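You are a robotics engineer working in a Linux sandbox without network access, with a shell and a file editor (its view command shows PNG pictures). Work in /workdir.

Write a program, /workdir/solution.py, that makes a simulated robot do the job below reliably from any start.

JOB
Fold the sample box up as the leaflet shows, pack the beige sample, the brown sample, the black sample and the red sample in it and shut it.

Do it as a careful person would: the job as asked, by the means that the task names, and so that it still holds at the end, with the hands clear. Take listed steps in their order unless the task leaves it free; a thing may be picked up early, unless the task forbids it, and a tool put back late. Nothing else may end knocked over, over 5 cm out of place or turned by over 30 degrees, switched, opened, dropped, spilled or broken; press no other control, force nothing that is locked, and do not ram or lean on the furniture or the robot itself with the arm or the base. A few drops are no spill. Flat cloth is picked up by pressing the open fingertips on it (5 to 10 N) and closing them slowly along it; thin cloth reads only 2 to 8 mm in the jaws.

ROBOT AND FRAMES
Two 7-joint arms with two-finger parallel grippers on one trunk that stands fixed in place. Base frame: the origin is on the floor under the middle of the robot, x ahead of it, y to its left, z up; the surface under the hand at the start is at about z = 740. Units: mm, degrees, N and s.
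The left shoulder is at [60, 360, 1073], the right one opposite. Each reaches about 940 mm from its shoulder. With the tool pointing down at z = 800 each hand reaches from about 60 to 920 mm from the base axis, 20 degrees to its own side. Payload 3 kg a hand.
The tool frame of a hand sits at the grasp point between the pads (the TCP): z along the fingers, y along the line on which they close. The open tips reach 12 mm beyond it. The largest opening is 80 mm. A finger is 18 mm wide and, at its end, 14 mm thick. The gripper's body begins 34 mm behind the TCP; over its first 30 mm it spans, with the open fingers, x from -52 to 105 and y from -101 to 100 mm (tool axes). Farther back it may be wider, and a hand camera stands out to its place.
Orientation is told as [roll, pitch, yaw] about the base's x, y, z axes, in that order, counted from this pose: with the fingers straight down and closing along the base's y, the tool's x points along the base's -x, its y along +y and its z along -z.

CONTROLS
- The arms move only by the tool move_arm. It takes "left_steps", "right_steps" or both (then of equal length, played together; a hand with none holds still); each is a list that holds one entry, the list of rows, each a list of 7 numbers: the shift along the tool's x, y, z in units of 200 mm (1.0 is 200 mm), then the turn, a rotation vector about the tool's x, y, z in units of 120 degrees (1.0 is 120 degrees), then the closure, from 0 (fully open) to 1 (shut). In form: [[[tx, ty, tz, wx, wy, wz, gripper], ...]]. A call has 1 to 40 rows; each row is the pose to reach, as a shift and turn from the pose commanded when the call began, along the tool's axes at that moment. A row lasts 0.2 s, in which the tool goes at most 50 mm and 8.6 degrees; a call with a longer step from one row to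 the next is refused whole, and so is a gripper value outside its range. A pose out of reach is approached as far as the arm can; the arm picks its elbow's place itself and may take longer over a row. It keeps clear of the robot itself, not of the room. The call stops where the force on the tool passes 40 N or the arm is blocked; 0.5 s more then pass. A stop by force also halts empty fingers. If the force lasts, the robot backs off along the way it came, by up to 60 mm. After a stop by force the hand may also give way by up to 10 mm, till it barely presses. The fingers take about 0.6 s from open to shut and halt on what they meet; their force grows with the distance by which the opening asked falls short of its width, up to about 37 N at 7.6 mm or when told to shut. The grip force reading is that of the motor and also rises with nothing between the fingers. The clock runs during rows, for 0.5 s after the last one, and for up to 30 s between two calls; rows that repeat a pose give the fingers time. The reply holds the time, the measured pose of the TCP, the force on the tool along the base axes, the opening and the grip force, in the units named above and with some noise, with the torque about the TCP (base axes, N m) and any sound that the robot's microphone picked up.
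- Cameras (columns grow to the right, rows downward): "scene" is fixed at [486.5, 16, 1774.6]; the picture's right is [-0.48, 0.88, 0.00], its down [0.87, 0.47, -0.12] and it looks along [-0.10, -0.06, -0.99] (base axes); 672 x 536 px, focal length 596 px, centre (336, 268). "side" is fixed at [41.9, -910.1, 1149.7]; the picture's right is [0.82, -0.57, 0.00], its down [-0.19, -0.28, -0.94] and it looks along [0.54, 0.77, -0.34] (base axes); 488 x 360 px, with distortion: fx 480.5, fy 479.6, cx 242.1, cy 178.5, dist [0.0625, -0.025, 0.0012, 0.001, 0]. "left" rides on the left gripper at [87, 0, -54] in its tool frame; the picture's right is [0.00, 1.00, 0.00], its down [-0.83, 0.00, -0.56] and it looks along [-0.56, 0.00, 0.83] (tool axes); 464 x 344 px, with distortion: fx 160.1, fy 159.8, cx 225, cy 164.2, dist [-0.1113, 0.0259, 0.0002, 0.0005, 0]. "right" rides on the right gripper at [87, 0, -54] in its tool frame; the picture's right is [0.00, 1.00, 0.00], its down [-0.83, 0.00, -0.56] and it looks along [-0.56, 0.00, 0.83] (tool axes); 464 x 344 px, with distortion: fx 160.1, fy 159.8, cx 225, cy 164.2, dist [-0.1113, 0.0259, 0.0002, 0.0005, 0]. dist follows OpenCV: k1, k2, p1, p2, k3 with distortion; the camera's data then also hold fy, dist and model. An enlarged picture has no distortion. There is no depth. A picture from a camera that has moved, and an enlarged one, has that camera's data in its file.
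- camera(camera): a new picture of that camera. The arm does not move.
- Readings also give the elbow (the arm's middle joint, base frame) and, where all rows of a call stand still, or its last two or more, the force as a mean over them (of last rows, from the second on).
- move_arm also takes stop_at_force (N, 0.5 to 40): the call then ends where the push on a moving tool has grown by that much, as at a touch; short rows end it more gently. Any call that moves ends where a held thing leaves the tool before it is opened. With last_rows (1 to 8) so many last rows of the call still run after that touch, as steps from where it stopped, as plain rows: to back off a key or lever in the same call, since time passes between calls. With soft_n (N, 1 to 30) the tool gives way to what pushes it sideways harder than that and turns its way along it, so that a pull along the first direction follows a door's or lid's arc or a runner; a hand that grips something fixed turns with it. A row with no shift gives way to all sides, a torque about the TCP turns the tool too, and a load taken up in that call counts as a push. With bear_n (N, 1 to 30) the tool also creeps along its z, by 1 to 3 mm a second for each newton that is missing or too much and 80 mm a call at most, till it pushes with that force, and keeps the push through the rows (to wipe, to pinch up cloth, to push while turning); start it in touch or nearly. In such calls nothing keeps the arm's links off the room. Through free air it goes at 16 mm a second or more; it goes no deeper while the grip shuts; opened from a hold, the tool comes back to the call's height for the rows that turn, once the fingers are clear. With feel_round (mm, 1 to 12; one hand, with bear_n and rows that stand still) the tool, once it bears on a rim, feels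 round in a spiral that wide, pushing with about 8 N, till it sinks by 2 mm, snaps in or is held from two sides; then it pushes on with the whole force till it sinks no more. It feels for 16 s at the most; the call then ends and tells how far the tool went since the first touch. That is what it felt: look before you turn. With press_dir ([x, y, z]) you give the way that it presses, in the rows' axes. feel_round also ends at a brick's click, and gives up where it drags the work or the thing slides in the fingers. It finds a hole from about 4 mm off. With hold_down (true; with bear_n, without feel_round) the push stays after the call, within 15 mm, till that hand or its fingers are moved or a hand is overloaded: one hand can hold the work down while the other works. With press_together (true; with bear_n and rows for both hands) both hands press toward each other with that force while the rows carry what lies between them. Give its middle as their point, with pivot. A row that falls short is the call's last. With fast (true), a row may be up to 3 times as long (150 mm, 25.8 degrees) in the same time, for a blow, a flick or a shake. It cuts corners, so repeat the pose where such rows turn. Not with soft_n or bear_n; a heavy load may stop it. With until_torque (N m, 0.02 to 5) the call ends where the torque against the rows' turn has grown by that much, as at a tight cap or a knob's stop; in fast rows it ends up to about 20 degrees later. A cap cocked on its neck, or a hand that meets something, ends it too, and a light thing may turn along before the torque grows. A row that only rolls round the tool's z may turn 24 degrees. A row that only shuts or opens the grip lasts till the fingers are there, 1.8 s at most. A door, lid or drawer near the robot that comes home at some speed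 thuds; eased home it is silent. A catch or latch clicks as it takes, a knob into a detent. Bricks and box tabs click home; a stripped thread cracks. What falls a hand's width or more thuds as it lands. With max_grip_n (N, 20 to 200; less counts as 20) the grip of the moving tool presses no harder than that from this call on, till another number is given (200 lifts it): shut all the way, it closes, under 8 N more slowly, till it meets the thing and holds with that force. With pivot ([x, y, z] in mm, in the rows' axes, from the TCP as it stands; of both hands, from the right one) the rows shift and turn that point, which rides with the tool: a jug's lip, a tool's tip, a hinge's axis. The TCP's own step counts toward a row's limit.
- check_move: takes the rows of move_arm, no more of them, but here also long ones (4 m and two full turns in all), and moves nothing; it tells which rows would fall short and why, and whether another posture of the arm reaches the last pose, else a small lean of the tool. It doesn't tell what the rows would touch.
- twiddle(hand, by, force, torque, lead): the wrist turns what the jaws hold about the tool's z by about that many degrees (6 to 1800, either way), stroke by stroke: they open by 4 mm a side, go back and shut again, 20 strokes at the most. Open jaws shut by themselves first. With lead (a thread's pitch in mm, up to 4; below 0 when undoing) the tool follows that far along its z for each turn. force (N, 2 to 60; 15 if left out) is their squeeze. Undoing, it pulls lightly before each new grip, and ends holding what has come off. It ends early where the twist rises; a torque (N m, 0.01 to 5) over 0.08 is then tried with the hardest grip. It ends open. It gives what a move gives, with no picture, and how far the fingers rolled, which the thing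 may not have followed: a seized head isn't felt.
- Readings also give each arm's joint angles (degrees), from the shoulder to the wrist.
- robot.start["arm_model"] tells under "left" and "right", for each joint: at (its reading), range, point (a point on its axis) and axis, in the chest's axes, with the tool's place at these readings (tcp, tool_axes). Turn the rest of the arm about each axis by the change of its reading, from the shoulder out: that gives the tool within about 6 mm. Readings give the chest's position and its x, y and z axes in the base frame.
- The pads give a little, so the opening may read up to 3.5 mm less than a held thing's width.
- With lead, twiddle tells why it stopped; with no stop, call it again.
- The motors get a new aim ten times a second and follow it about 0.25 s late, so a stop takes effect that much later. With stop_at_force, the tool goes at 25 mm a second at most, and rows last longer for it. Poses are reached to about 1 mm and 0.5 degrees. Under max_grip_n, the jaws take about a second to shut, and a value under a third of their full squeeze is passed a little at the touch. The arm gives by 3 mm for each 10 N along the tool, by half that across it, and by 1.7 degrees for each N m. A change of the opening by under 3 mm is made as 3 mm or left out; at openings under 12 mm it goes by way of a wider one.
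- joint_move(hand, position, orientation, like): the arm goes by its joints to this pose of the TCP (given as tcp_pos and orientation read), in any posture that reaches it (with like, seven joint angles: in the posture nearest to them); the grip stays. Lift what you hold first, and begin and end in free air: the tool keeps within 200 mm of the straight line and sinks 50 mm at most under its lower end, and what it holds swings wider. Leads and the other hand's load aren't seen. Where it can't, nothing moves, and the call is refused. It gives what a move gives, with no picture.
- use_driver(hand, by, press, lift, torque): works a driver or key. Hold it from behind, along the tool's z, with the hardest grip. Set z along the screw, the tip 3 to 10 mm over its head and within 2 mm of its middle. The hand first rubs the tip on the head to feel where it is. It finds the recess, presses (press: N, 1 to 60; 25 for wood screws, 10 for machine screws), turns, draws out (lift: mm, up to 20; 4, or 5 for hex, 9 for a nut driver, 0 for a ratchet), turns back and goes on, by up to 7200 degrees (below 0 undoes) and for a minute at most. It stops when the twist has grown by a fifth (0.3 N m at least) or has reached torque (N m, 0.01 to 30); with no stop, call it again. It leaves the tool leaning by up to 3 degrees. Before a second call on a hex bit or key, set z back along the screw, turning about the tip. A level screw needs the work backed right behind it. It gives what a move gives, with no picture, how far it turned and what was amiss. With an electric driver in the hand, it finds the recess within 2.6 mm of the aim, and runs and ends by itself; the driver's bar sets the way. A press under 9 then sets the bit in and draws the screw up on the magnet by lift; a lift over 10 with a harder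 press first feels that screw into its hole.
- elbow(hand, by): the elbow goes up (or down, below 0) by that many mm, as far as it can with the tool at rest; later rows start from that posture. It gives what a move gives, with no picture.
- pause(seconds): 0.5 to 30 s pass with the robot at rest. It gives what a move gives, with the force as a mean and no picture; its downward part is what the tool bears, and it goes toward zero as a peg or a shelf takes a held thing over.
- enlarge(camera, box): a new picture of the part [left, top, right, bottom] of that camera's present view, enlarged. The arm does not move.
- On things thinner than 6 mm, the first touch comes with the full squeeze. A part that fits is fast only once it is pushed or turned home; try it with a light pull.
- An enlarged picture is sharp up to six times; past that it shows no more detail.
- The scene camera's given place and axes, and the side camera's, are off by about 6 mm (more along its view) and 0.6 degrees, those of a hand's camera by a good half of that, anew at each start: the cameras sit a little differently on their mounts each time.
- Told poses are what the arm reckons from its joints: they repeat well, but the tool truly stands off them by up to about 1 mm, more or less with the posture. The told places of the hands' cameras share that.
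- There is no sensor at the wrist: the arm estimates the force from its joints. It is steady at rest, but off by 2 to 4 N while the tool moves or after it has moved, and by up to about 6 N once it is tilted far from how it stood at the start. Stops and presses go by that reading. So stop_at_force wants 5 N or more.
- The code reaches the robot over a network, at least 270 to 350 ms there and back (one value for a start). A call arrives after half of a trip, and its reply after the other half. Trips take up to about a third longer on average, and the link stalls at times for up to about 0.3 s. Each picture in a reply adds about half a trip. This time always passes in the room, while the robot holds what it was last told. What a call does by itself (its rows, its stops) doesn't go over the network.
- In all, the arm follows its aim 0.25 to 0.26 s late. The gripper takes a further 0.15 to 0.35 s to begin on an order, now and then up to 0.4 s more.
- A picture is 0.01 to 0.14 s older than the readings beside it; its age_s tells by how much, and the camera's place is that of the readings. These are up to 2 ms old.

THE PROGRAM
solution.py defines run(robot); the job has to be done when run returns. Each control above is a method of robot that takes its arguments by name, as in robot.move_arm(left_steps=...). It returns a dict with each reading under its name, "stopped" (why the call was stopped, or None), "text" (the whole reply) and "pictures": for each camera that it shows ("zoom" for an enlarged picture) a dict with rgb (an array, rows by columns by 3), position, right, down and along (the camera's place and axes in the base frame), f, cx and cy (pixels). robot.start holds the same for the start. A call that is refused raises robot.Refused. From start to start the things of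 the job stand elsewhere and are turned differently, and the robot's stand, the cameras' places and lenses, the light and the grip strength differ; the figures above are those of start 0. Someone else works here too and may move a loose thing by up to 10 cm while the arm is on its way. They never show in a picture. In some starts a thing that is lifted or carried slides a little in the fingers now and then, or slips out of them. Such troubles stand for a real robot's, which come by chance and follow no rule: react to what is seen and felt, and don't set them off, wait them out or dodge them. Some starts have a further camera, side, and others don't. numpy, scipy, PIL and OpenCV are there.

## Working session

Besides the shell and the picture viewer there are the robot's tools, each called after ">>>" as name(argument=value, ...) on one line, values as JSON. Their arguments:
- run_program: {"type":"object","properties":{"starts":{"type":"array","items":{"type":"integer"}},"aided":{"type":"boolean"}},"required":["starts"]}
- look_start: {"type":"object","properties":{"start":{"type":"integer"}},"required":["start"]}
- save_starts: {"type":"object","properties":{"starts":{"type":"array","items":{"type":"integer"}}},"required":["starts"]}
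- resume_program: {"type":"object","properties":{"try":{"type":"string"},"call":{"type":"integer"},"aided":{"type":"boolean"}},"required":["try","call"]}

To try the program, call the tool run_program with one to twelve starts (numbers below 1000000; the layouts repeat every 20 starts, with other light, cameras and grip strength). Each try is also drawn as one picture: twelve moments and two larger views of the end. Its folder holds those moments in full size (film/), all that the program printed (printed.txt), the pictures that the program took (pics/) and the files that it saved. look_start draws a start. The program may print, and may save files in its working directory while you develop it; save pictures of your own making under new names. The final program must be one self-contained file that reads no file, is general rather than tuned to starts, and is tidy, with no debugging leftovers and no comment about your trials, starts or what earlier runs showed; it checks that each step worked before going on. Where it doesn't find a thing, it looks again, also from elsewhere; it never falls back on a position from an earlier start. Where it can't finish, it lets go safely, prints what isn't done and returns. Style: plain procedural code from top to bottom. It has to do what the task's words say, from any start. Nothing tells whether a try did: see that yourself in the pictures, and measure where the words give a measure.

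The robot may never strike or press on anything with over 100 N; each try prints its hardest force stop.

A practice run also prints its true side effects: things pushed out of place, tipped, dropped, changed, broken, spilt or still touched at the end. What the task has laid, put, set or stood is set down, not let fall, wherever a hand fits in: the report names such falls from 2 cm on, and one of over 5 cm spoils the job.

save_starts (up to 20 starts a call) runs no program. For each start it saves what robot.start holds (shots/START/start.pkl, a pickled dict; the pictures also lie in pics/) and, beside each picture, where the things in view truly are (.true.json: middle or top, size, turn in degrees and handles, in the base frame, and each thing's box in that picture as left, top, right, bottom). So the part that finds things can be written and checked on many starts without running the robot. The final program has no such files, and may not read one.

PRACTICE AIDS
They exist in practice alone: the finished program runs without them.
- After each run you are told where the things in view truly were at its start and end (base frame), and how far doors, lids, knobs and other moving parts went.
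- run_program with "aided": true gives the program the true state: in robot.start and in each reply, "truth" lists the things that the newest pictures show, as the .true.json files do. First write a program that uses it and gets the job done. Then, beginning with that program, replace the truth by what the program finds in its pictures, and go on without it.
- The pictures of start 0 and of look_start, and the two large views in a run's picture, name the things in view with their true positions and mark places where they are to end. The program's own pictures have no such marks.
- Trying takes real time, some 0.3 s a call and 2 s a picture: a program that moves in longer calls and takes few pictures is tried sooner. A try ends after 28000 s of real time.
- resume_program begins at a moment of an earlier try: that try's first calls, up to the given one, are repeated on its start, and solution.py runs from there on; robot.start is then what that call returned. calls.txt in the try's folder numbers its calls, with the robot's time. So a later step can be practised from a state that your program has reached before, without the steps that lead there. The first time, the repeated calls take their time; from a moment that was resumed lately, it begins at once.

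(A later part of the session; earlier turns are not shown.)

```bash
cd /workdir; ls runs/058_start24 runs/058_start24/film runs/058_start24/pics | head -80
```

```text
runs/058_start24:
calls.txt
film
film.png
joints.txt
log.txt
pics
printed.txt
solution.py
state0.pkl
state1.pkl
state2.pkl
state3.pkl
views.pkl

runs/058_start24/film:
00_0s.png
01_40s.png
02_65s.png
03_99s.png
04_139s.png
05_202s.png
06_252s.png
07_355s.png
08_494s.png
09_646s.png
10_719s.png
11_814s.png

runs/058_start24/pics:
000_left.json
000_left.png
000_right.json
000_right.png
000_scene.json
000_scene.png
000_side.json
000_side.png
002_left.json
002_left.png
003_right.json
003_right.png
005_left.json
005_left.png
007_right.json
007_right.png
011_left.json
011_left.png
012_right.json
012_right.png
016_left.json
016_left.png
017_right.json
017_right.png
025_left.json
025_left.png
027_left.json
027_left.png
042_left.json
042_left.png
045_left.json
045_left.png
060_left.json
060_left.png
063_left.json
063_left.png
077_left.json
077_left.png
079_left.json
079_left.png
095_right.json
095_right.png
102_right.json
102_right.png
108_right.json
108_right.png
113_right.json
113_right.png
119_left.json
119_left.png
```

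```bash
cd /workdir; grep -n "==== stage" runs/058_start29/log.txt; sed -n '/==== stage 6/,$p' runs/058_start29/log.txt | cut -c1-190 | head -40; grep SEE runs/058_start29/log.txt | head; cat dev/kin.py | head -70
```

```text
1:==== stage 0 call 0
82:==== stage 1 call 86
119:==== stage 2 call 122
170:==== stage 3 call 172
204:==== stage 4 call 206
270:==== stage 5 call 271
291:==== stage 6 call 290
==== stage 6 call 290
[291] take:795 598.9 L[2.3 42. 170. ] F[-2 0 0] w80.0 | box[0.1 2.2 -0.1] 
REFUSED joint_move take it found no way there; nothing moved
REFUSED joint_move take it found no way there; nothing moved
[292] take:796 joint 604.0 L[-139.4 346.5 119.5] F[1 -3 0] w80.0 q[-41 -36 64 174 57 39 -162] | box[0.4 1.8 -0.4] 
[293] take:798 605.4 L[-139.1 348.3 90.4] F[-1 -1 0] w80.0 | box[0.4 1.8 -0.4] 
[294] SEE
[295] look_for_samples:723 608.5 L[-139.6 348.2 290.7] F[0 -2 -1] w80.0 | box[0.4 1.8 -0.4] 
[296] look_for_samples:724 joint 614.3 L[111.9 230. 289.6] F[-1 -1 1] w80.0 q[-65 40 94 119 -43 71 47] | box[0.4 1.8 -0.4] 
[297] SEE black[499 277 155] e[-1.9 -2.6 -3. ] red[446 379 95] e[-3.1 -2. 0. ]
[298] look_for_samples:723 616.4 L[112.2 229.8 289.9] F[-1 -1 1] w80.0 | box[0.4 1.8 -0.4] 
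[299] look_for_samples:724 joint 621.3 L[15. 184.3 289.8] F[0 0 0] w80.0 q[-74 46 109 133 -46 72 -120] | box[0.4 1.8 -0.4] 
[300] SEE beige[337 333 145] e[-1.5 -2. 2. ] black[499 283 160] e[-1.8 2.9 2. ] brown[605 280 115] e[-5. -0.9 3. ] red[449 380 95] e[-0.3 -0.9 0. ]
[301] take:798 626.2 L[-127.4 337.7 55.3] F[0 -2 1] w80.0 | box[0.4 1.8 -0.4] left hand out of reach, approached as far as the arm can: row 8 (row 8: joint 4 at its end (1 is at the shoulder
PRINT pack the beige sample: the left hand does not reach
[302] withdraw:267 627.7 L[-127.1 338. 57.4] F[-1 -1 1] w80.0 | box[0.4 1.8 -0.4] left hand out of reach, approached as far as the arm can: row 1 (row 1: joint 4 at its end (1 is at the shou
[303] withdraw:272 630.6 L[-1.9 294.8 231.1] F[-2 0 -1] w80.0 | box[0.4 1.8 -0.4] 
[304] take:795 631.7 L[-1.5 293.4 230.7] F[-2 0 -1] w80.0 | box[0.4 1.8 -0.4] 
REFUSED joint_move take it found no way there; nothing moved
REFUSED joint_move take it found no way there; nothing moved
[305] take:796 joint 635.5 L[-138. 348.2 120.1] F[-4 -2 0] w80.0 q[-40 -34 63 174 56 38 -156] | box[0.4 1.8 -0.4] 
[306] take:798 636.9 L[-138.4 347.6 89.9] F[0 -1 0] w80.0 | box[0.4 1.8 -0.4] 
[307] SEE
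[308] look_for_samples:723 639.9 L[-138.8 347.8 290.3] F[-1 -2 -2] w80.0 | box[0.4 1.8 -0.4] 
[309] look_for_samples:724 joint 645.6 L[112.2 230.6 289.8] F[-2 -1 -1] w80.0 q[-65 40 94 119 -43 71 47] | box[0.4 1.8 -0.4] 
[310] SEE black[499 277 155] e[-1.9 -2.6 -3. ] brown[612 271 110] e[1.6 -9.9 -2. ] red[446 379 95] e[-3.1 -2. 0. ]
[311] look_for_samples:723 647.5 L[111.8 230.4 289.7] F[-2 -1 -1] w80.0 | box[0.4 1.8 -0.4] 
[312] look_for_samples:724 joint 652.5 L[15. 183.8 289.9] F[0 -2 2] w80.0 q[-74 46 109 133 -46 72 -120] | box[0.4 1.8 -0.4] 
[313] SEE beige[337 333 145] e[-1.5 -2. 2. ] black[499 283 160] e[-1.8 2.9 2. ] brown[604 282 115] e[-5.9 0.9 3. ] red[449 380 95] e[-0.3 -0.9 0. ]
[314] take:798 656.9 L[-128.2 338.3 56. ] F[-1 -1 1] w80.0 | box[0.4 1.8 -0.4] left hand out of reach, approached as far as the arm can: row 8 (row 8: joint 4 at its end (1 is at the shoulde
PRINT pack the beige sample: the left hand does not reach
[315] withdraw:267 659.2 L[-128.8 338.2 95.9] F[0 -2 -2] w80.0 | box[0.4 1.8 -0.4] 
[316] withdraw:272 661.2 L[-2.4 293.5 229.9] F[-2 -1 1] w80.0 | box[0.4 1.8 -0.4] 
[317] take:795 662.3 L[-1.3 292.8 229.9] F[-2 -1 1] w80.0 | box[0.4 1.8 -0.4] 
REFUSED joint_move take it found no way there; nothing moved
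REFUSED joint_move take it found no way there; nothing moved
[318] take:796 joint 666.0 L[-138.1 348. 119.7] F[-3 -2 -2] w80.0 q[-40 -34 63 174 56 37 -155] | box[0.4 1.8 -0.4] 
[319] take:798 667.5 L[-138. 347.7 90.6] F[0 -1 -1] w80.0 | box[0.4 1.8 -0.4] 
[320] SEE
[321] look_for_samples:723 670.6 L[-139.3 347.9 289.7] F[-1 -1 -2] w80.0 | box[0.4 1.8 -0.4] 
[14] SEE beige[336 332 140] e[-2.8 -2.7 -3. ] black[496 250 155] e[-1.6 -1.7 -3. ] brown[490 143 110] e[-3. -1.4 -2. ] red[351 157 95] e[-1.9 -1.9 0. ]
[21] SEE black[497 252 158] e[-0.9 0.1 -0.5]
[23] SEE black[497 252 158] e[-0.9 0.1 -0.5]
[34] SEE brown[492 144 112] e[-1.2 -0. 0.5] red[353 159 95] e[-0.1 0.3 0. ]
[36] SEE brown[492 144 110] e[-1.5 -0.2 -2. ] red[353 158 95] e[-0. -0.7 0. ]
[47] SEE brown[494 144 112] e[0.8 -0.4 0.5]
[49] SEE brown[493 143 112] e[-0.1 -0.8 0.5]
[294] SEE
[297] SEE black[499 277 155] e[-1.9 -2.6 -3. ] red[446 379 95] e[-3.1 -2. 0. ]
[300] SEE beige[337 333 145] e[-1.5 -2. 2. ] black[499 283 160] e[-1.8 2.9 2. ] brown[605 280 115] e[-5. -0.9 3. ] red[449 380 95] e[-0.3 -0.9 0. ]
import numpy as np
from scipy.spatial.transform import Rotation as Rot
from model import RANGE,DH,M,SG,LINK,handboxes,handpts,boxdist
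E7=np.eye(4); E7[:3,:3]=Rot.from_euler('z',135,degrees=True).as_matrix(); E7[2,3]=207
def frames(q):
    f=np.radians(q*SG+[0,0,0,0,0,180,45]); N=len(q)
    T=np.tile(np.eye(4),(N,1,1)); T[:,:3,3]=[60,-360,1073]; out=[]
    for k,(a,d,al) in enumerate(DH):
        ca,sa,c,s=np.cos(np.radians(al)),np.sin(np.radians(al)),np.cos(f[:,k]),np.sin(f[:,k])
        A=np.zeros((N,4,4)); A[:,0,0]=c; A[:,0,1]=-s; A[:,0,3]=a; A[:,1,0]=s*ca; A[:,1,1]=c*ca; A[:,1,2]=-sa; A[:,1,3]=-d*sa
        A[:,2,0]=s*sa; A[:,2,1]=c*sa; A[:,2,2]=ca; A[:,2,3]=d*ca; A[:,3,3]=1
        T=T@A; out.append(T)
    out.append(T@E7); return np.stack(out,1)
def ik(h,p,R,q,free=np.ones(7),it=30):
    if h=='left': p,R=M@p,M@R@M
    q=np.array(q,float)
    for k in range(it):
        F=frames(q); T=F[:,7]
        e=np.c_[(p-T[:,:3,3])/300,Rot.from_matrix(R@T[:,:3,:3].transpose(0,2,1)).as_rotvec()]
        if np.abs(e).max()<3e-4: break
        z=F[:,:7,:3,2]; J=(np.concatenate([np.cross(z,T[:,None,:3,3]-F[:,:7,:3,3])/300,z],2)*(SG*free)[:,None])
        dq=(J@np.linalg.solve(J.transpose(0,2,1)@J+1e-4*np.eye(6),e[...,None]))[...,0]
        dq*=np.minimum(1,0.25/(np.abs(dq).max(1,keepdims=True)+1e-9)); q=np.clip(q+np.degrees(dq),RANGE[:,0],RANGE[:,1])
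    return q,np.linalg.norm(e,axis=1)*300
def postures(h,p,R,q3s):
    pp,RR=(M@p,M@R@M) if h=='left' else (p,R)
    az=np.degrees(np.arctan2(pp[1]+360,pp[0]-60)); yaw=np.degrees(np.arctan2(-RR[1,0],-RR[0,0])); yaw=(yaw+110)%360-110
    q=np.array([[az-0.7*s,35,s,120,-0.7*s,35,az-yaw+0.6*s] for s in q3s],float)
    return ik(h,p,R,q,np.array([1,1,0,1,1,1,1.]),60)
def follow(h,q,poses):
    Q=[];E=[]; a=poses[0]
    for b in poses:
        rv=Rot.from_matrix(a[1].T@b[1]).as_rotvec(); n=max(1,int(np.linalg.norm(b[0]-a[0])/30+np.linalg.norm(rv)/0.2))
        for t in np.arange(1,n+1)/n:
            ps=(a[0]+(b[0]-a[0])*t,a[1]@Rot.from_rotvec(rv*t).as_matrix(),b[2])
            q,e=ik(h,ps[0],ps[1],q,it=6); Q.append((q,ps)); E.append(e)
        a=b
    return Q,np.max(E,0)
def spheres(h,q):
    F=frames(q); S=np.concatenate([np.concatenate([np.einsum('kj,nij->nki',v[:,:3],F[:,k,:3,:3])+F[:,None,k,:3,3],np.broadcast_to(v[:,3:],(len(q),len(v),1))],2) for k,v in LINK.items() if k>=2],1)
    if h=='left': S[...,1]*=-1
    return S
def tobox(S,pose): return (boxdist(S[...,:3].reshape(-1,3),pose[0],pose[1],handboxes(pose[2])).min(1).reshape(S.shape[:2])-S[...,3]).min(1)
def handgap(a,b): return boxdist(handpts(a[2])@a[1].T+a[0],b[0],b[1],handboxes(b[2])).min()
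def pairgap(ha,qa,pa,hb,qb,pb):
    A,B=spheres(ha,qa),spheres(hb,qb)
    D=(np.linalg.norm(A[:,None,:,None,:3]-B[None,:,None,:,:3],axis=4)-A[:,None,:,None,3]-B[None,:,None,:,3]).min((2,3))
    return np.minimum(D,np.minimum(tobox(A,pb)[:,None],tobox(B,pa)[None]))
def margin(q): return np.minimum(q-RANGE[:,0],RANGE[:,1]-q).min(1)
```

```bash
cd /workdir; sed -n '1,/==== stage 1/p' runs/058_start21/log.txt | grep -vE "lower|take:|put_aside" | cut -c1-175 | head -120
```

```text
==== stage 0 call 0
[1] survey:689 2.1 L[120.4 200.3 334.5] F[0 0 0] w79.9 R[120.2 -199.5 334.7] F[0 -1 0] w79.9 | box[-141.8 -284.7 2.6] 
[4] survey:689 5.2 L[-29.9 200. 335.2] F[2 0 0] w79.9 R[-30.1 -199.9 335. ] F[1 -1 0] w79.9 | box[-141.7 -284.7 2.7] 
[7] calibrate_cameras:706 joint 11.2 R[91.1 -55.8 199.9] F[0 0 0] w79.9 q[-105 50 106 151 -56 63 -47] | box[2.1 3.8 -0.1] 
[8] calibrate_cameras:707 joint 14.7 L[106.3 263.8 200.2] F[-1 1 1] w79.9 q[-32 44 82 123 -50 62 -12] | box[2.1 3.9 -0.1] 
[11] calibrate_cameras:706 joint 18.9 R[91.4 -56.1 200.1] F[-1 0 -1] w79.9 q[-105 51 106 151 -57 64 -136] | box[2.1 3.9 -0.1] 
[12] calibrate_cameras:707 joint 22.1 L[106.7 263.9 199.8] F[0 0 1] w79.9 q[-31 42 82 123 -50 61 78] | box[2.1 3.9 -0.1] 
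[14] SEE beige[444 -17 20] e[0.8 0.2 -3. ] black[345 216 120] e[0. -3.3 4. ] brown[364 87 115] e[3.5 -0. -2. ] red[611 139 35] e[2. -1.3 -1. ]
[15] get_ready:1307 joint 30.5 R[116.6 -119.2 199.8] F[-1 1 1] w79.9 q[-108 47 102 146 -54 61 34] | 
[16] get_ready:1307 32.2 R[116.5 -119.2 199.8] F[-1 1 1] w0.0 | 
REFUSED joint_move take it found no way there; nothing moved
[21] SEE
[22] look_for_samples:723 43.2 L[7.5 500.3 290.7] F[0 1 -1] w65.0 | 
[23] look_for_samples:724 joint 47.1 L[242. 476.1 290.2] F[0 2 0] w65.0 q[-65 40 94 119 -43 71 47] | 
[24] look_for_samples:724 48.5 L[242. 476.1 290.2] F[0 3 0] w79.9 | 
[25] SEE red[609 142 35] e[-0.5 1.8 -1. ]
[26] look_for_samples:723 50.4 L[242. 476.1 290.2] F[0 3 0] w79.9 | 
[27] look_for_samples:724 joint 55.4 L[140.4 440.5 289.7] F[3 1 1] w79.9 q[-74 46 109 133 -46 72 -120] | 
[28] SEE beige[440 -24 25] e[-2.9 -7.1 2. ] black[346 221 115] e[0.7 1.9 -1. ] brown[362 87 115] e[0.7 0.2 -2. ] red[611 140 35] e[2.4 -0.3 -1. ]
[30] SEE
[31] look_for_samples:723 65.1 L[8.8 507.2 289.4] F[-1 0 0] w64.1 | 
[32] look_for_samples:724 joint 67.5 L[242. 476. 289.9] F[-1 1 0] w64.1 q[-65 40 94 119 -43 71 47] | 
[33] look_for_samples:724 68.9 L[241.9 476.2 289.9] F[-1 1 0] w79.9 | 
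[34] SEE red[607 141 35] e[-2.1 0.7 -1. ]
[35] look_for_samples:723 70.9 L[241.9 476.2 289.9] F[-1 1 0] w79.9 | 
[36] look_for_samples:724 joint 75.8 L[140.2 440.1 289.4] F[2 1 0] w79.9 q[-74 46 109 133 -46 72 -120] | 
[37] SEE beige[440 -23 20] e[-2.9 -5.7 -3. ] black[346 221 115] e[0.7 1.9 -1. ] brown[362 87 115] e[0.7 0.2 -2. ] red[612 140 40] e[2.7 -0. 4. ]
[39] SEE
[40] look_for_samples:723 85.5 L[8.3 507.1 290.2] F[1 2 0] w66.1 | 
[41] look_for_samples:724 joint 87.8 L[241.9 475.7 289.9] F[-1 1 1] w66.1 q[-65 40 94 119 -43 71 47] | 
[42] look_for_samples:724 89.2 L[241.9 475.9 290. ] F[-1 0 0] w79.9 | 
[43] SEE red[607 141 35] e[-2.1 0.7 -1. ]
[44] look_for_samples:723 91.2 L[241.9 476. 290. ] F[-1 0 0] w79.9 | 
[45] look_for_samples:724 joint 96.1 L[140.4 439.9 290. ] F[1 1 0] w79.9 q[-74 46 109 133 -46 72 -120] | 
[46] SEE beige[440 -24 25] e[-2.9 -7.1 2. ] black[346 221 115] e[0.7 1.9 -1. ] brown[362 87 115] e[0.7 0.2 -2. ] red[612 140 40] e[2.7 -0. 4. ]
[48] SEE
[49] look_for_samples:723 105.6 L[9.3 506.7 289.8] F[0 1 0] w66.1 | 
[50] look_for_samples:724 joint 108.0 L[242. 475.8 290.1] F[-1 1 0] w66.1 q[-65 40 94 119 -43 71 48] | 
[51] look_for_samples:724 109.4 L[242. 476.1 290.1] F[-1 1 0] w79.9 | 
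[52] SEE red[607 141 35] e[-2.1 0.7 -1. ]
[53] look_for_samples:723 111.5 L[242. 476.1 290.1] F[-1 1 0] w79.9 | 
[54] look_for_samples:724 joint 116.5 L[140.6 440.4 289.9] F[2 1 0] w79.9 q[-74 46 109 133 -46 72 -120] | 
[55] SEE beige[440 -23 20] e[-2.9 -5.7 -3. ] black[346 221 115] e[0.7 1.9 -1. ] brown[362 87 115] e[0.7 0.2 -2. ] red[610 141 40] e[1.4 1.5 4. ]
[57] SEE
[58] look_for_samples:723 126.2 L[8.1 506. 290. ] F[0 1 0] w66.1 | 
[59] look_for_samples:724 joint 128.6 L[242.3 475.8 290.2] F[-2 0 0] w66.1 q[-65 40 94 119 -43 71 47] | 
[60] look_for_samples:724 130.1 L[242.1 475.9 290.2] F[-2 1 0] w79.9 | 
[61] SEE red[607 141 35] e[-2.1 0.7 -1. ]
[62] look_for_samples:723 132.1 L[242.1 475.9 290.2] F[-2 1 0] w79.9 | 
[63] look_for_samples:724 joint 137.1 L[140. 440. 290.1] F[0 0 0] w79.9 q[-74 46 109 133 -46 72 -120] | 
[64] SEE beige[440 -23 20] e[-2.9 -5.7 -3. ] black[346 221 115] e[0.7 1.9 -1. ] brown[362 87 115] e[0.7 0.2 -2. ] red[610 141 40] e[1.4 1.5 4. ]
[66] SEE
[67] look_for_samples:723 146.8 L[7.7 508. 290.3] F[0 1 -1] w66.1 | 
[68] look_for_samples:724 joint 149.2 L[242.1 475.9 290.1] F[0 1 1] w66.1 q[-65 40 94 119 -43 71 47] | 
[69] look_for_samples:724 150.6 L[241.8 475.9 290.3] F[0 1 1] w79.9 | 
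[70] SEE red[607 141 35] e[-2.1 0.7 -1. ]
[71] look_for_samples:723 152.6 L[241.8 475.9 290.3] F[0 1 1] w79.9 | 
[72] look_for_samples:724 joint 157.5 L[140.5 440.3 289.8] F[1 1 1] w79.9 q[-74 46 109 133 -46 72 -120] | 
[73] SEE beige[440 -24 25] e[-2.9 -7.1 2. ] black[346 221 115] e[0.7 1.9 -1. ] brown[362 87 115] e[0.7 0.2 -2. ] red[611 140 35] e[2.4 -0.3 -1. ]
[85] SEE
[86] look_for_samples:723 186.6 L[271.4 415.6 289.9] F[0 0 0] w79.9 | 
[87] look_for_samples:724 joint 189.0 L[241.9 475.7 290.2] F[1 -1 1] w79.9 q[-65 40 94 119 -43 71 47] | 
[88] SEE black[446 283 115] e[-4.7 5.3 -1. ] red[607 141 35] e[-2.1 0.7 -1. ]
[90] SEE
[91] look_for_samples:723 196.3 L[265.7 415.3 290.2] F[0 0 0] w79.9 | 
[92] look_for_samples:724 joint 198.4 L[241.9 475.5 290.3] F[0 0 1] w79.9 q[-66 36 93 119 -39 68 45] | 
[93] SEE black[447 281 115] e[-3.9 3.5 -1. ] red[607 141 35] e[-2.1 0.7 -1. ]
[95] SEE
[96] look_for_samples:723 205.7 L[265. 415.8 290.1] F[0 2 0] w79.9 | 
[97] look_for_samples:724 joint 207.8 L[242.2 476. 290. ] F[1 0 0] w79.9 q[-66 32 92 120 -35 66 42] | 
[98] SEE black[446 283 115] e[-4.7 5.3 -1. ] red[608 142 40] e[-1.4 2.2 4. ]
[100] SEE
[101] look_for_samples:723 215.1 L[264.9 416.5 290.1] F[-1 0 0] w79.9 | 
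[102] look_for_samples:724 joint 217.3 L[241.6 476.1 290.1] F[0 0 2] w79.9 q[-65 40 94 119 -43 71 47] | 
[103] SEE black[446 283 115] e[-4.7 5.3 -1. ] red[607 141 35] e[-2.1 0.7 -1. ]
[105] SEE
[106] look_for_samples:723 224.5 L[266.2 415.7 290. ] F[1 1 0] w79.9 | 
[107] look_for_samples:724 joint 226.6 L[242.4 475.7 290.1] F[-1 0 1] w79.9 q[-66 36 93 119 -39 68 45] | 
[108] SEE black[446 283 115] e[-4.7 5.3 -1. ] red[609 142 35] e[-0.5 1.8 -1. ]
[110] SEE
[111] look_for_samples:723 233.9 L[266.9 418. 290.2] F[0 0 0] w79.9 | 
[112] look_for_samples:724 joint 236.0 L[241.6 476.8 290.2] F[0 -1 2] w79.9 q[-66 31 92 120 -35 66 42] | 
[113] SEE black[446 283 115] e[-4.7 5.3 -1. ] red[607 141 35] e[-2.1 0.7 -1. ]
[125] SEE
[126] look_for_samples:723 259.5 L[18.2 372.4 290.2] F[0 1 0] w65.0 | 
[127] look_for_samples:724 joint 261.2 L[241.9 476.1 290.2] F[0 0 0] w65.0 q[-65 40 94 119 -43 71 47] | 
[128] look_for_samples:724 262.6 L[242. 476.2 290.2] F[-1 0 0] w79.9 | 
[129] SEE black[446 283 115] e[-4.7 5.3 -1. ] red[640 159 35] e[0.3 1.2 -1. ]
[130] look_for_samples:723 264.7 L[242. 476.2 290.2] F[-1 0 0] w79.9 | 
[131] look_for_samples:724 joint 269.7 L[140.4 440.2 290.1] F[0 2 0] w79.9 q[-74 46 109 133 -46 72 -120] | 
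[132] SEE beige[440 -23 20] e[-2.9 -5.7 -3. ] black[450 279 120] e[-0.6 1.2 4. ] brown[362 87 115] e[0.7 0.2 -2. ]
[134] SEE
[135] look_for_samples:723 279.3 L[17.7 373.6 289.8] F[0 0 1] w66.1 | 
[136] look_for_samples:724 joint 282.7 L[242. 476.1 290.1] F[-1 0 0] w66.1 q[-65 40 94 119 -43 71 48] | 
[137] look_for_samples:724 284.0 L[242.1 476. 290.1] F[-1 0 0] w79.9 | 
[138] SEE black[446 283 115] e[-4.7 5.3 -1. ] red[640 159 35] e[0.3 1.2 -1. ]
[139] look_for_samples:723 286.1 L[242.1 476. 290.1] F[-1 0 0] w79.9 | 
[140] look_for_samples:724 joint 291.1 L[140.4 440.7 290.2] F[1 1 0] w79.9 q[-74 47 109 133 -46 72 -120] | 
[141] SEE beige[440 -24 25] e[-2.9 -7.1 2. ] black[450 279 120] e[-0.6 1.2 4. ] brown[362 87 115] e[0.7 0.2 -2. ]
[143] SEE
[144] look_for_samples:723 300.4 L[19.1 373. 290.4] F[0 1 0] w66.1 | 
[145] look_for_samples:724 joint 303.8 L[242.1 475.7 289.8] F[0 0 1] w66.1 q[-65 40 94 119 -43 71 47] | 
[146] look_for_samples:724 305.2 L[242.2 475.8 289.8] F[0 0 1] w79.9 | 
[147] SEE black[446 283 115] e[-4.7 5.3 -1. ] red[639 161 35] e[-0.8 2.8 -1. ]
[148] look_for_samples:723 307.3 L[242.2 475.8 289.8] F[0 0 1] w79.9 | 
[149] look_for_samples:724 joint 312.2 L[140.2 440.2 290.4] F[1 1 1] w79.9 q[-73 47 109 133 -46 73 -119] | 
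[150] SEE beige[440 -24 25] e[-2.9 -7.1 2. ] black[450 279 120] e[-0.6 1.2 4. ] brown[362 87 115] e[0.7 0.2 -2. ]
[152] SEE
[153] look_for_samples:723 321.8 L[17.9 374.5 290.6] F[0 2 -1] w66.1 | 
[154] look_for_samples:724 joint 325.1 L[241.7 476.2 290.4] F[-1 0 0] w66.1 q[-65 40 94 119 -43 71 47] | 
[155] look_for_samples:724 326.7 L[241.6 476. 290.2] F[-1 0 0] w79.9 | 
[156] SEE black[446 283 115] e[-4.7 5.3 -1. ] red[639 161 35] e[-0.8 2.8 -1. ]
[157] look_for_samples:723 328.8 L[241.6 476. 290.2] F[-1 0 0] w79.9 | 
[158] look_for_samples:724 joint 333.8 L[140.7 439.9 290.1] F[0 1 1] w79.9 q[-73 46 109 133 -46 72 -120] | 
[159] SEE beige[440 -24 25] e[-2.9 -7.1 2. ] black[450 279 120] e[-0.6 1.2 4. ] brown[362 87 115] e[0.7 0.2 -2. ]
[161] SEE
[162] look_for_samples:723 343.2 L[18.3 372.8 289.8] F[0 1 0] w65.5 | 
[163] look_for_samples:724 joint 347.0 L[241.7 476.1 289.8] F[0 -1 -1] w65.5 q[-65 40 94 119 -43 71 47] | 
[164] look_for_samples:724 348.2 L[241.9 475.9 289.9] F[0 -1 -1] w79.6 | 
[165] SEE black[446 283 115] e[-4.7 5.3 -1. ] red[639 161 35] e[-0.8 2.8 -1. ]
```

```bash
cd /workdir; cat dev/off.py; cat /tmp/v2.py; sed -n '1,/==== stage 1/p' runs/058_start21/log.txt | sed -n '11,24p' | cut -c1-200; sed -n '/==== stage 6/,/==== stage 7/p' runs/058_start21/log.txt | grep -E "SEE|PRINT|LOC" | cut -c1-150
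```

```text
# offline helpers
import pickle,json,glob,time,sys
exec(''.join(open(f'/workdir/dev/{n}.py').read() for n in ('p0_head','p1_motion','p2_vision','p2b_things')))
np.set_printoptions(precision=2,suppress=True,linewidth=200)
def reading(poses):
    r={}
    for h,(p,R,w) in poses.items(): r.update({h+'_tcp_pos':p,h+'_orientation':Rotation.from_matrix(R@FINGERS_DOWN).as_euler('xyz',degrees=True),h+'_gripper_width':w})
    return r
def load45(s):
    D=pickle.load(open(f'/workdir/runs/045_start{s}/data.pkl','rb')); V=[]
    S.camera_error={h:np.zeros(6) for h in HANDS}
    for i,d in enumerate(D):
        P={'right':(np.array([480,-420,1050.]),FINGERS_DOWN,80)}
        if d[0]=='survey': o=D[i^1]; P[o[1]]=o[3]+(o[4],)
        P[d[1]]=d[3]+(d[4],); v=make_view(d[1],d[2],reading(P)); v.tag=d[0]; v.truth=d[5]; v.pose=P[d[1]]; V.append(v)
    S.tint={h:table_tint([v for v in V[:4] if v.hand==h]) for h in HANDS}
    T=[]
    for d in D:
        for t in d[5]:
            if not any(t['name']==u['name'] and t.get('centre')==u.get('centre') for u in T): T.append(t)
    return V,T
def rgb(v): return (np.clip(np.exp(v.colour)-8,0,255)*(0.5+0.5*v.valid[...,None])).astype('u1')
def overlay(v,frame,bends,k=1):
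    im=cv2.resize(rgb(v),None,fx=k,fy=k); m=silhouette(v,frame,bends); m=cv2.resize(m.astype('f4'),None,fx=k,fy=k)>0.5
    cv2.drawContours(im,cv2.findContours(m.astype('u1'),cv2.RETR_LIST,1)[0],-1,(255,0,0),1); return im
def show(rows): cv2.imwrite('/tmp/v.png',np.vstack([np.hstack(r) for r in rows])[...,::-1])
def loadviews(run):
    d=sorted(glob.glob(f'/workdir/runs/{run}*'))[0]; V=[]
    with open(d+'/views.pkl','rb') as f:
        while True:
            try: V.append(SimpleNamespace(**pickle.load(f)))
            except EOFError: break
    for x in V:
        S.camera_error=dict(x.error); x.view=make_view(x.hand,x.picture,x.reading)
    S.tint=V[-1].tint
    return V
def restore(x):
    S.box=x.box.copy(); S.bends=dict(x.bends); S.springy=set(x.springy); S.camera_error=dict(x.error); S.tint=x.tint or S.tint
def calib_true(V,hand):
    """camera error from flat views with the true box place"""
    X=[x for x in V if x.hand==hand and x.true is not None and all(abs(b or 0)<2 for b in x.true_bends.values())]
    e=np.zeros(6)
    for reach in (12,7,4,2,2):
        S.camera_error[hand]=e; M=[match_outline(x.view,x.true,{},reach)[0] for x in X]
        def miss(e):
            r=[e/np.array([4,4,4,.4,.4,.4])*0.3]
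            for x,m in zip(X,M):
                if not m: continue
                fr=panel_frames(x.true,{}); P=np.vstack([p@fr[n][0].T+fr[n][1] for n,p,_,_ in m]); seen,out=(np.vstack([a[k] for a in m]) for k in (2,3))
                r.append(((project(x.view,P,e)-seen)*out).sum(1))
            return np.concatenate(r)
        e=least_squares(miss,e,loss='cauchy',f_scale=reach/4).x
    r=miss(e)[6:]; return e,len(r),np.median(np.abs(r)),np.median(r)
exec(open('/workdir/dev/off.py').read())
rows=[]
for run in ('057_start0','057_start12'):
    V=loadviews(run)
    S.to_edge=pickle.load(open(f'/workdir/runs/{run}/state6.pkl','rb'))['to_edge']
    X=[x for x in V if x.hand=='left' and x.bends['back wall'] and x.by=='locate']
    row=[]
    for x in (X[0],X[1]):
        restore(x); b={k:v for k,v in x.true_bends.items() if v is not None}
        if x is X[0]:
            print({k:b[k] for k in ('back wall','lid','flap','wing+','wing-')})
            S.box=fit_box([x.view],S.box).frame
            for a in range(21,48,3):
                m,e=match_outline(x.view,S.box,{**S.bends,'back wall':a},2); print(a,sum(len(k[1]) for k in m),e,end='; ')
            print()
        im=overlay(x.view,x.true,{**S.bends,**b},2)
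        m,e=match_outline(x.view,x.true,S.bends,2.5,S.springy)
        for n,p,seen,out in m:
            for a in seen: cv2.circle(im,tuple((a*2).astype(int)),2,(0,255,0),-1)
        row.append(im[:,100:900])
    rows.append(row)
show(rows)
[17] take:795 33.2 L[102.9 261.6 199.9] F[0 0 1] w79.9 | 
REFUSED joint_move take it found no way there; nothing moved
[18] take:796 joint 37.3 L[7.7 501.4 119.9] F[1 1 0] w79.9 q[16 -14 13 170 8 24 -38] | 
[19] take:796 38.9 L[7.8 501.3 119.9] F[1 1 0] w65.0 | 
[20] take:798 40.3 L[7.7 502. 90. ] F[0 1 3] w65.0 | 
[21] SEE
[22] look_for_samples:723 43.2 L[7.5 500.3 290.7] F[0 1 -1] w65.0 | 
[23] look_for_samples:724 joint 47.1 L[242. 476.1 290.2] F[0 2 0] w65.0 q[-65 40 94 119 -43 71 47] | 
[24] look_for_samples:724 48.5 L[242. 476.1 290.2] F[0 3 0] w79.9 | 
[25] SEE red[609 142 35] e[-0.5 1.8 -1. ]
[26] look_for_samples:723 50.4 L[242. 476.1 290.2] F[0 3 0] w79.9 | 
[27] look_for_samples:724 joint 55.4 L[140.4 440.5 289.7] F[3 1 1] w79.9 q[-74 46 109 133 -46 72 -120] | 
[28] SEE beige[440 -24 25] e[-2.9 -7.1 2. ] black[346 221 115] e[0.7 1.9 -1. ] brown[362 87 115] e[0.7 0.2 -2. ] red[611 140 35] e[2.4 -0.3 -1. ]
[29] take:798 60.6 L[8.8 505.7 40.4] F[1 1 1] w64.1 | 
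[502] SEE red[636 156 38] e[-3.9 -2.3 1.5]
[505] SEE beige[751 175 20] e[2.9 -1.1 -1. ] black[446 283 115] e[-4.7 5.3 -1. ] brown[561 297 115] e[2.2 6.1 -1. ] red[639 161 35] e[-0.8 2.8 -1. ]
[507] SEE
[510] SEE beige[751 175 20] e[2.9 -1.1 -1. ] black[446 283 115] e[-4.7 5.3 -1. ] brown[561 297 115] e[2.2 6.1 -1. ] red[640 159 35] e[0.3 1.2 -1. ]
[512] SEE
[515] SEE beige[751 175 20] e[2.9 -1.1 -1. ] black[446 283 115] e[-4.7 5.3 -1. ] brown[561 297 115] e[2.2 6.1 -1. ] red[640 159 35] e[0.3 1.2 -1. ]
[517] SEE
[520] SEE beige[751 175 20] e[2.9 -1.1 -1. ] black[446 283 115] e[-4.7 5.3 -1. ] brown[561 297 115] e[2.2 6.1 -1. ] red[639 161 35] e[-0.8 2.8 -1. ]
[522] SEE
[525] SEE beige[751 175 20] e[2.9 -1.1 -1. ] black[446 283 115] e[-4.7 5.3 -1. ] brown[561 297 115] e[2.2 6.1 -1. ] red[639 161 35] e[-0.8 2.8 -1. ]
[527] SEE
[530] SEE beige[751 175 20] e[2.9 -1.1 -1. ] black[446 283 115] e[-4.7 5.3 -1. ] brown[561 297 115] e[2.2 6.1 -1. ] red[640 159 35] e[0.3 1.2 -1. ]
[535] LOC l [412.7 -16.1 -0.9] err [10.9 4.7 -0.9] hits 56 0.52 hits 56 0.52
[544] SEE
[547] SEE black[446 283 115] e[-4.7 5.3 -1. ] brown[561 297 115] e[2.2 6.1 -1. ] red[639 161 35] e[-0.8 2.8 -1. ]
[549] SEE
[552] SEE black[446 283 115] e[-4.7 5.3 -1. ] brown[561 297 115] e[2.2 6.1 -1. ] red[639 161 35] e[-0.8 2.8 -1. ]
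[554] SEE
[557] SEE black[446 283 115] e[-4.7 5.3 -1. ] brown[561 297 115] e[2.2 6.1 -1. ] red[639 161 35] e[-0.8 2.8 -1. ]
[559] SEE
[562] SEE black[446 283 115] e[-4.7 5.3 -1. ] brown[561 297 120] e[1.7 6.4 4. ] red[639 161 35] e[-0.8 2.8 -1. ]
[564] SEE
[567] SEE black[446 283 115] e[-4.7 5.3 -1. ] brown[561 297 115] e[2.2 6.1 -1. ] red[640 159 35] e[0.3 1.2 -1. ]
[569] SEE
[572] SEE black[446 283 115] e[-4.7 5.3 -1. ] brown[561 297 115] e[2.2 6.1 -1. ] red[639 161 35] e[-0.8 2.8 -1. ]
[577] LOC l [412.7 -16.1 -0.9] err [11.1 3.3 -0.6] hits 50 0.47 hits 44 0.70
PRINT pack the brown sample: the box was not seen clearly
[592] SEE
[595] SEE black[446 283 115] e[-4.7 5.3 -1. ] brown[559 303 115] e[2.6 5.6 -1. ] red[639 161 35] e[-0.8 2.8 -1. ]
[597] SEE
[600] SEE black[446 283 115] e[-4.7 5.3 -1. ] brown[559 303 115] e[2.6 5.6 -1. ] red[639 161 35] e[-0.8 2.8 -1. ]
[602] SEE
[605] SEE black[446 283 115] e[-4.7 5.3 -1. ] brown[559 303 115] e[2.6 5.6 -1. ] red[640 159 35] e[0.3 1.2 -1. ]
[607] SEE
[610] SEE black[446 283 115] e[-4.7 5.3 -1. ] brown[559 303 115] e[2.6 5.6 -1. ] red[640 159 35] e[0.3 1.2 -1. ]
[612] SEE
[615] SEE black[446 283 115] e[-4.7 5.3 -1. ] brown[559 303 115] e[2.6 5.6 -1. ] red[639 161 35] e[-0.8 2.8 -1. ]
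[617] SEE
[620] SEE black[446 283 115] e[-4.7 5.3 -1. ] brown[559 303 115] e[2.6 5.6 -1. ] red[640 159 35] e[0.3 1.2 -1. ]
[625] LOC l [401.4 -14.5 -0.3] err [-0.2 4.9 0. ] hits 69 0.77 hits 37 0.35
[644] SEE
[647] SEE black[446 283 115] e[-4.7 5.3 -1. ] red[639 161 35] e[-0.8 2.8 -1. ]
[649] SEE
[652] SEE black[446 283 115] e[-4.7 5.3 -1. ] red[639 161 35] e[-0.8 2.8 -1. ]
[654] SEE
[657] SEE black[446 283 115] e[-4.7 5.3 -1. ] red[639 161 35] e[-0.8 2.8 -1. ]
[659] SEE
[662] SEE black[446 283 115] e[-4.7 5.3 -1. ] red[639 161 35] e[-0.8 2.8 -1. ]
[664] SEE
[667] SEE black[446 283 115] e[-4.7 5.3 -1. ] red[640 159 35] e[0.3 1.2 -1. ]
[669] SEE
[672] SEE black[446 283 115] e[-4.7 5.3 -1. ] red[639 161 35] e[-0.8 2.8 -1. ]
[677] LOC l [401.7 -13.4 -0.4] err [0.1 5. -0.1] hits 66 0.76 hits 66 0.76
[686] SEE
[689] SEE red[640 159 35] e[0.3 1.2 -1. ]
[691] SEE
[694] SEE red[639 161 35] e[-0.8 2.8 -1. ]
[696] SEE
[699] SEE red[640 159 35] e[0.3 1.2 -1. ]
[701] SEE
[704] SEE red[640 159 35] e[0.3 1.2 -1. ]
[706] SEE
[709] SEE red[639 161 35] e[-0.8 2.8 -1. ]
[711] SEE
[714] SEE red[639 161 35] e[-0.8 2.8 -1. ]
[719] LOC l [401.9 -12.1 -0.1] err [0.1 4.7 -0.1] hits 79 0.91
```

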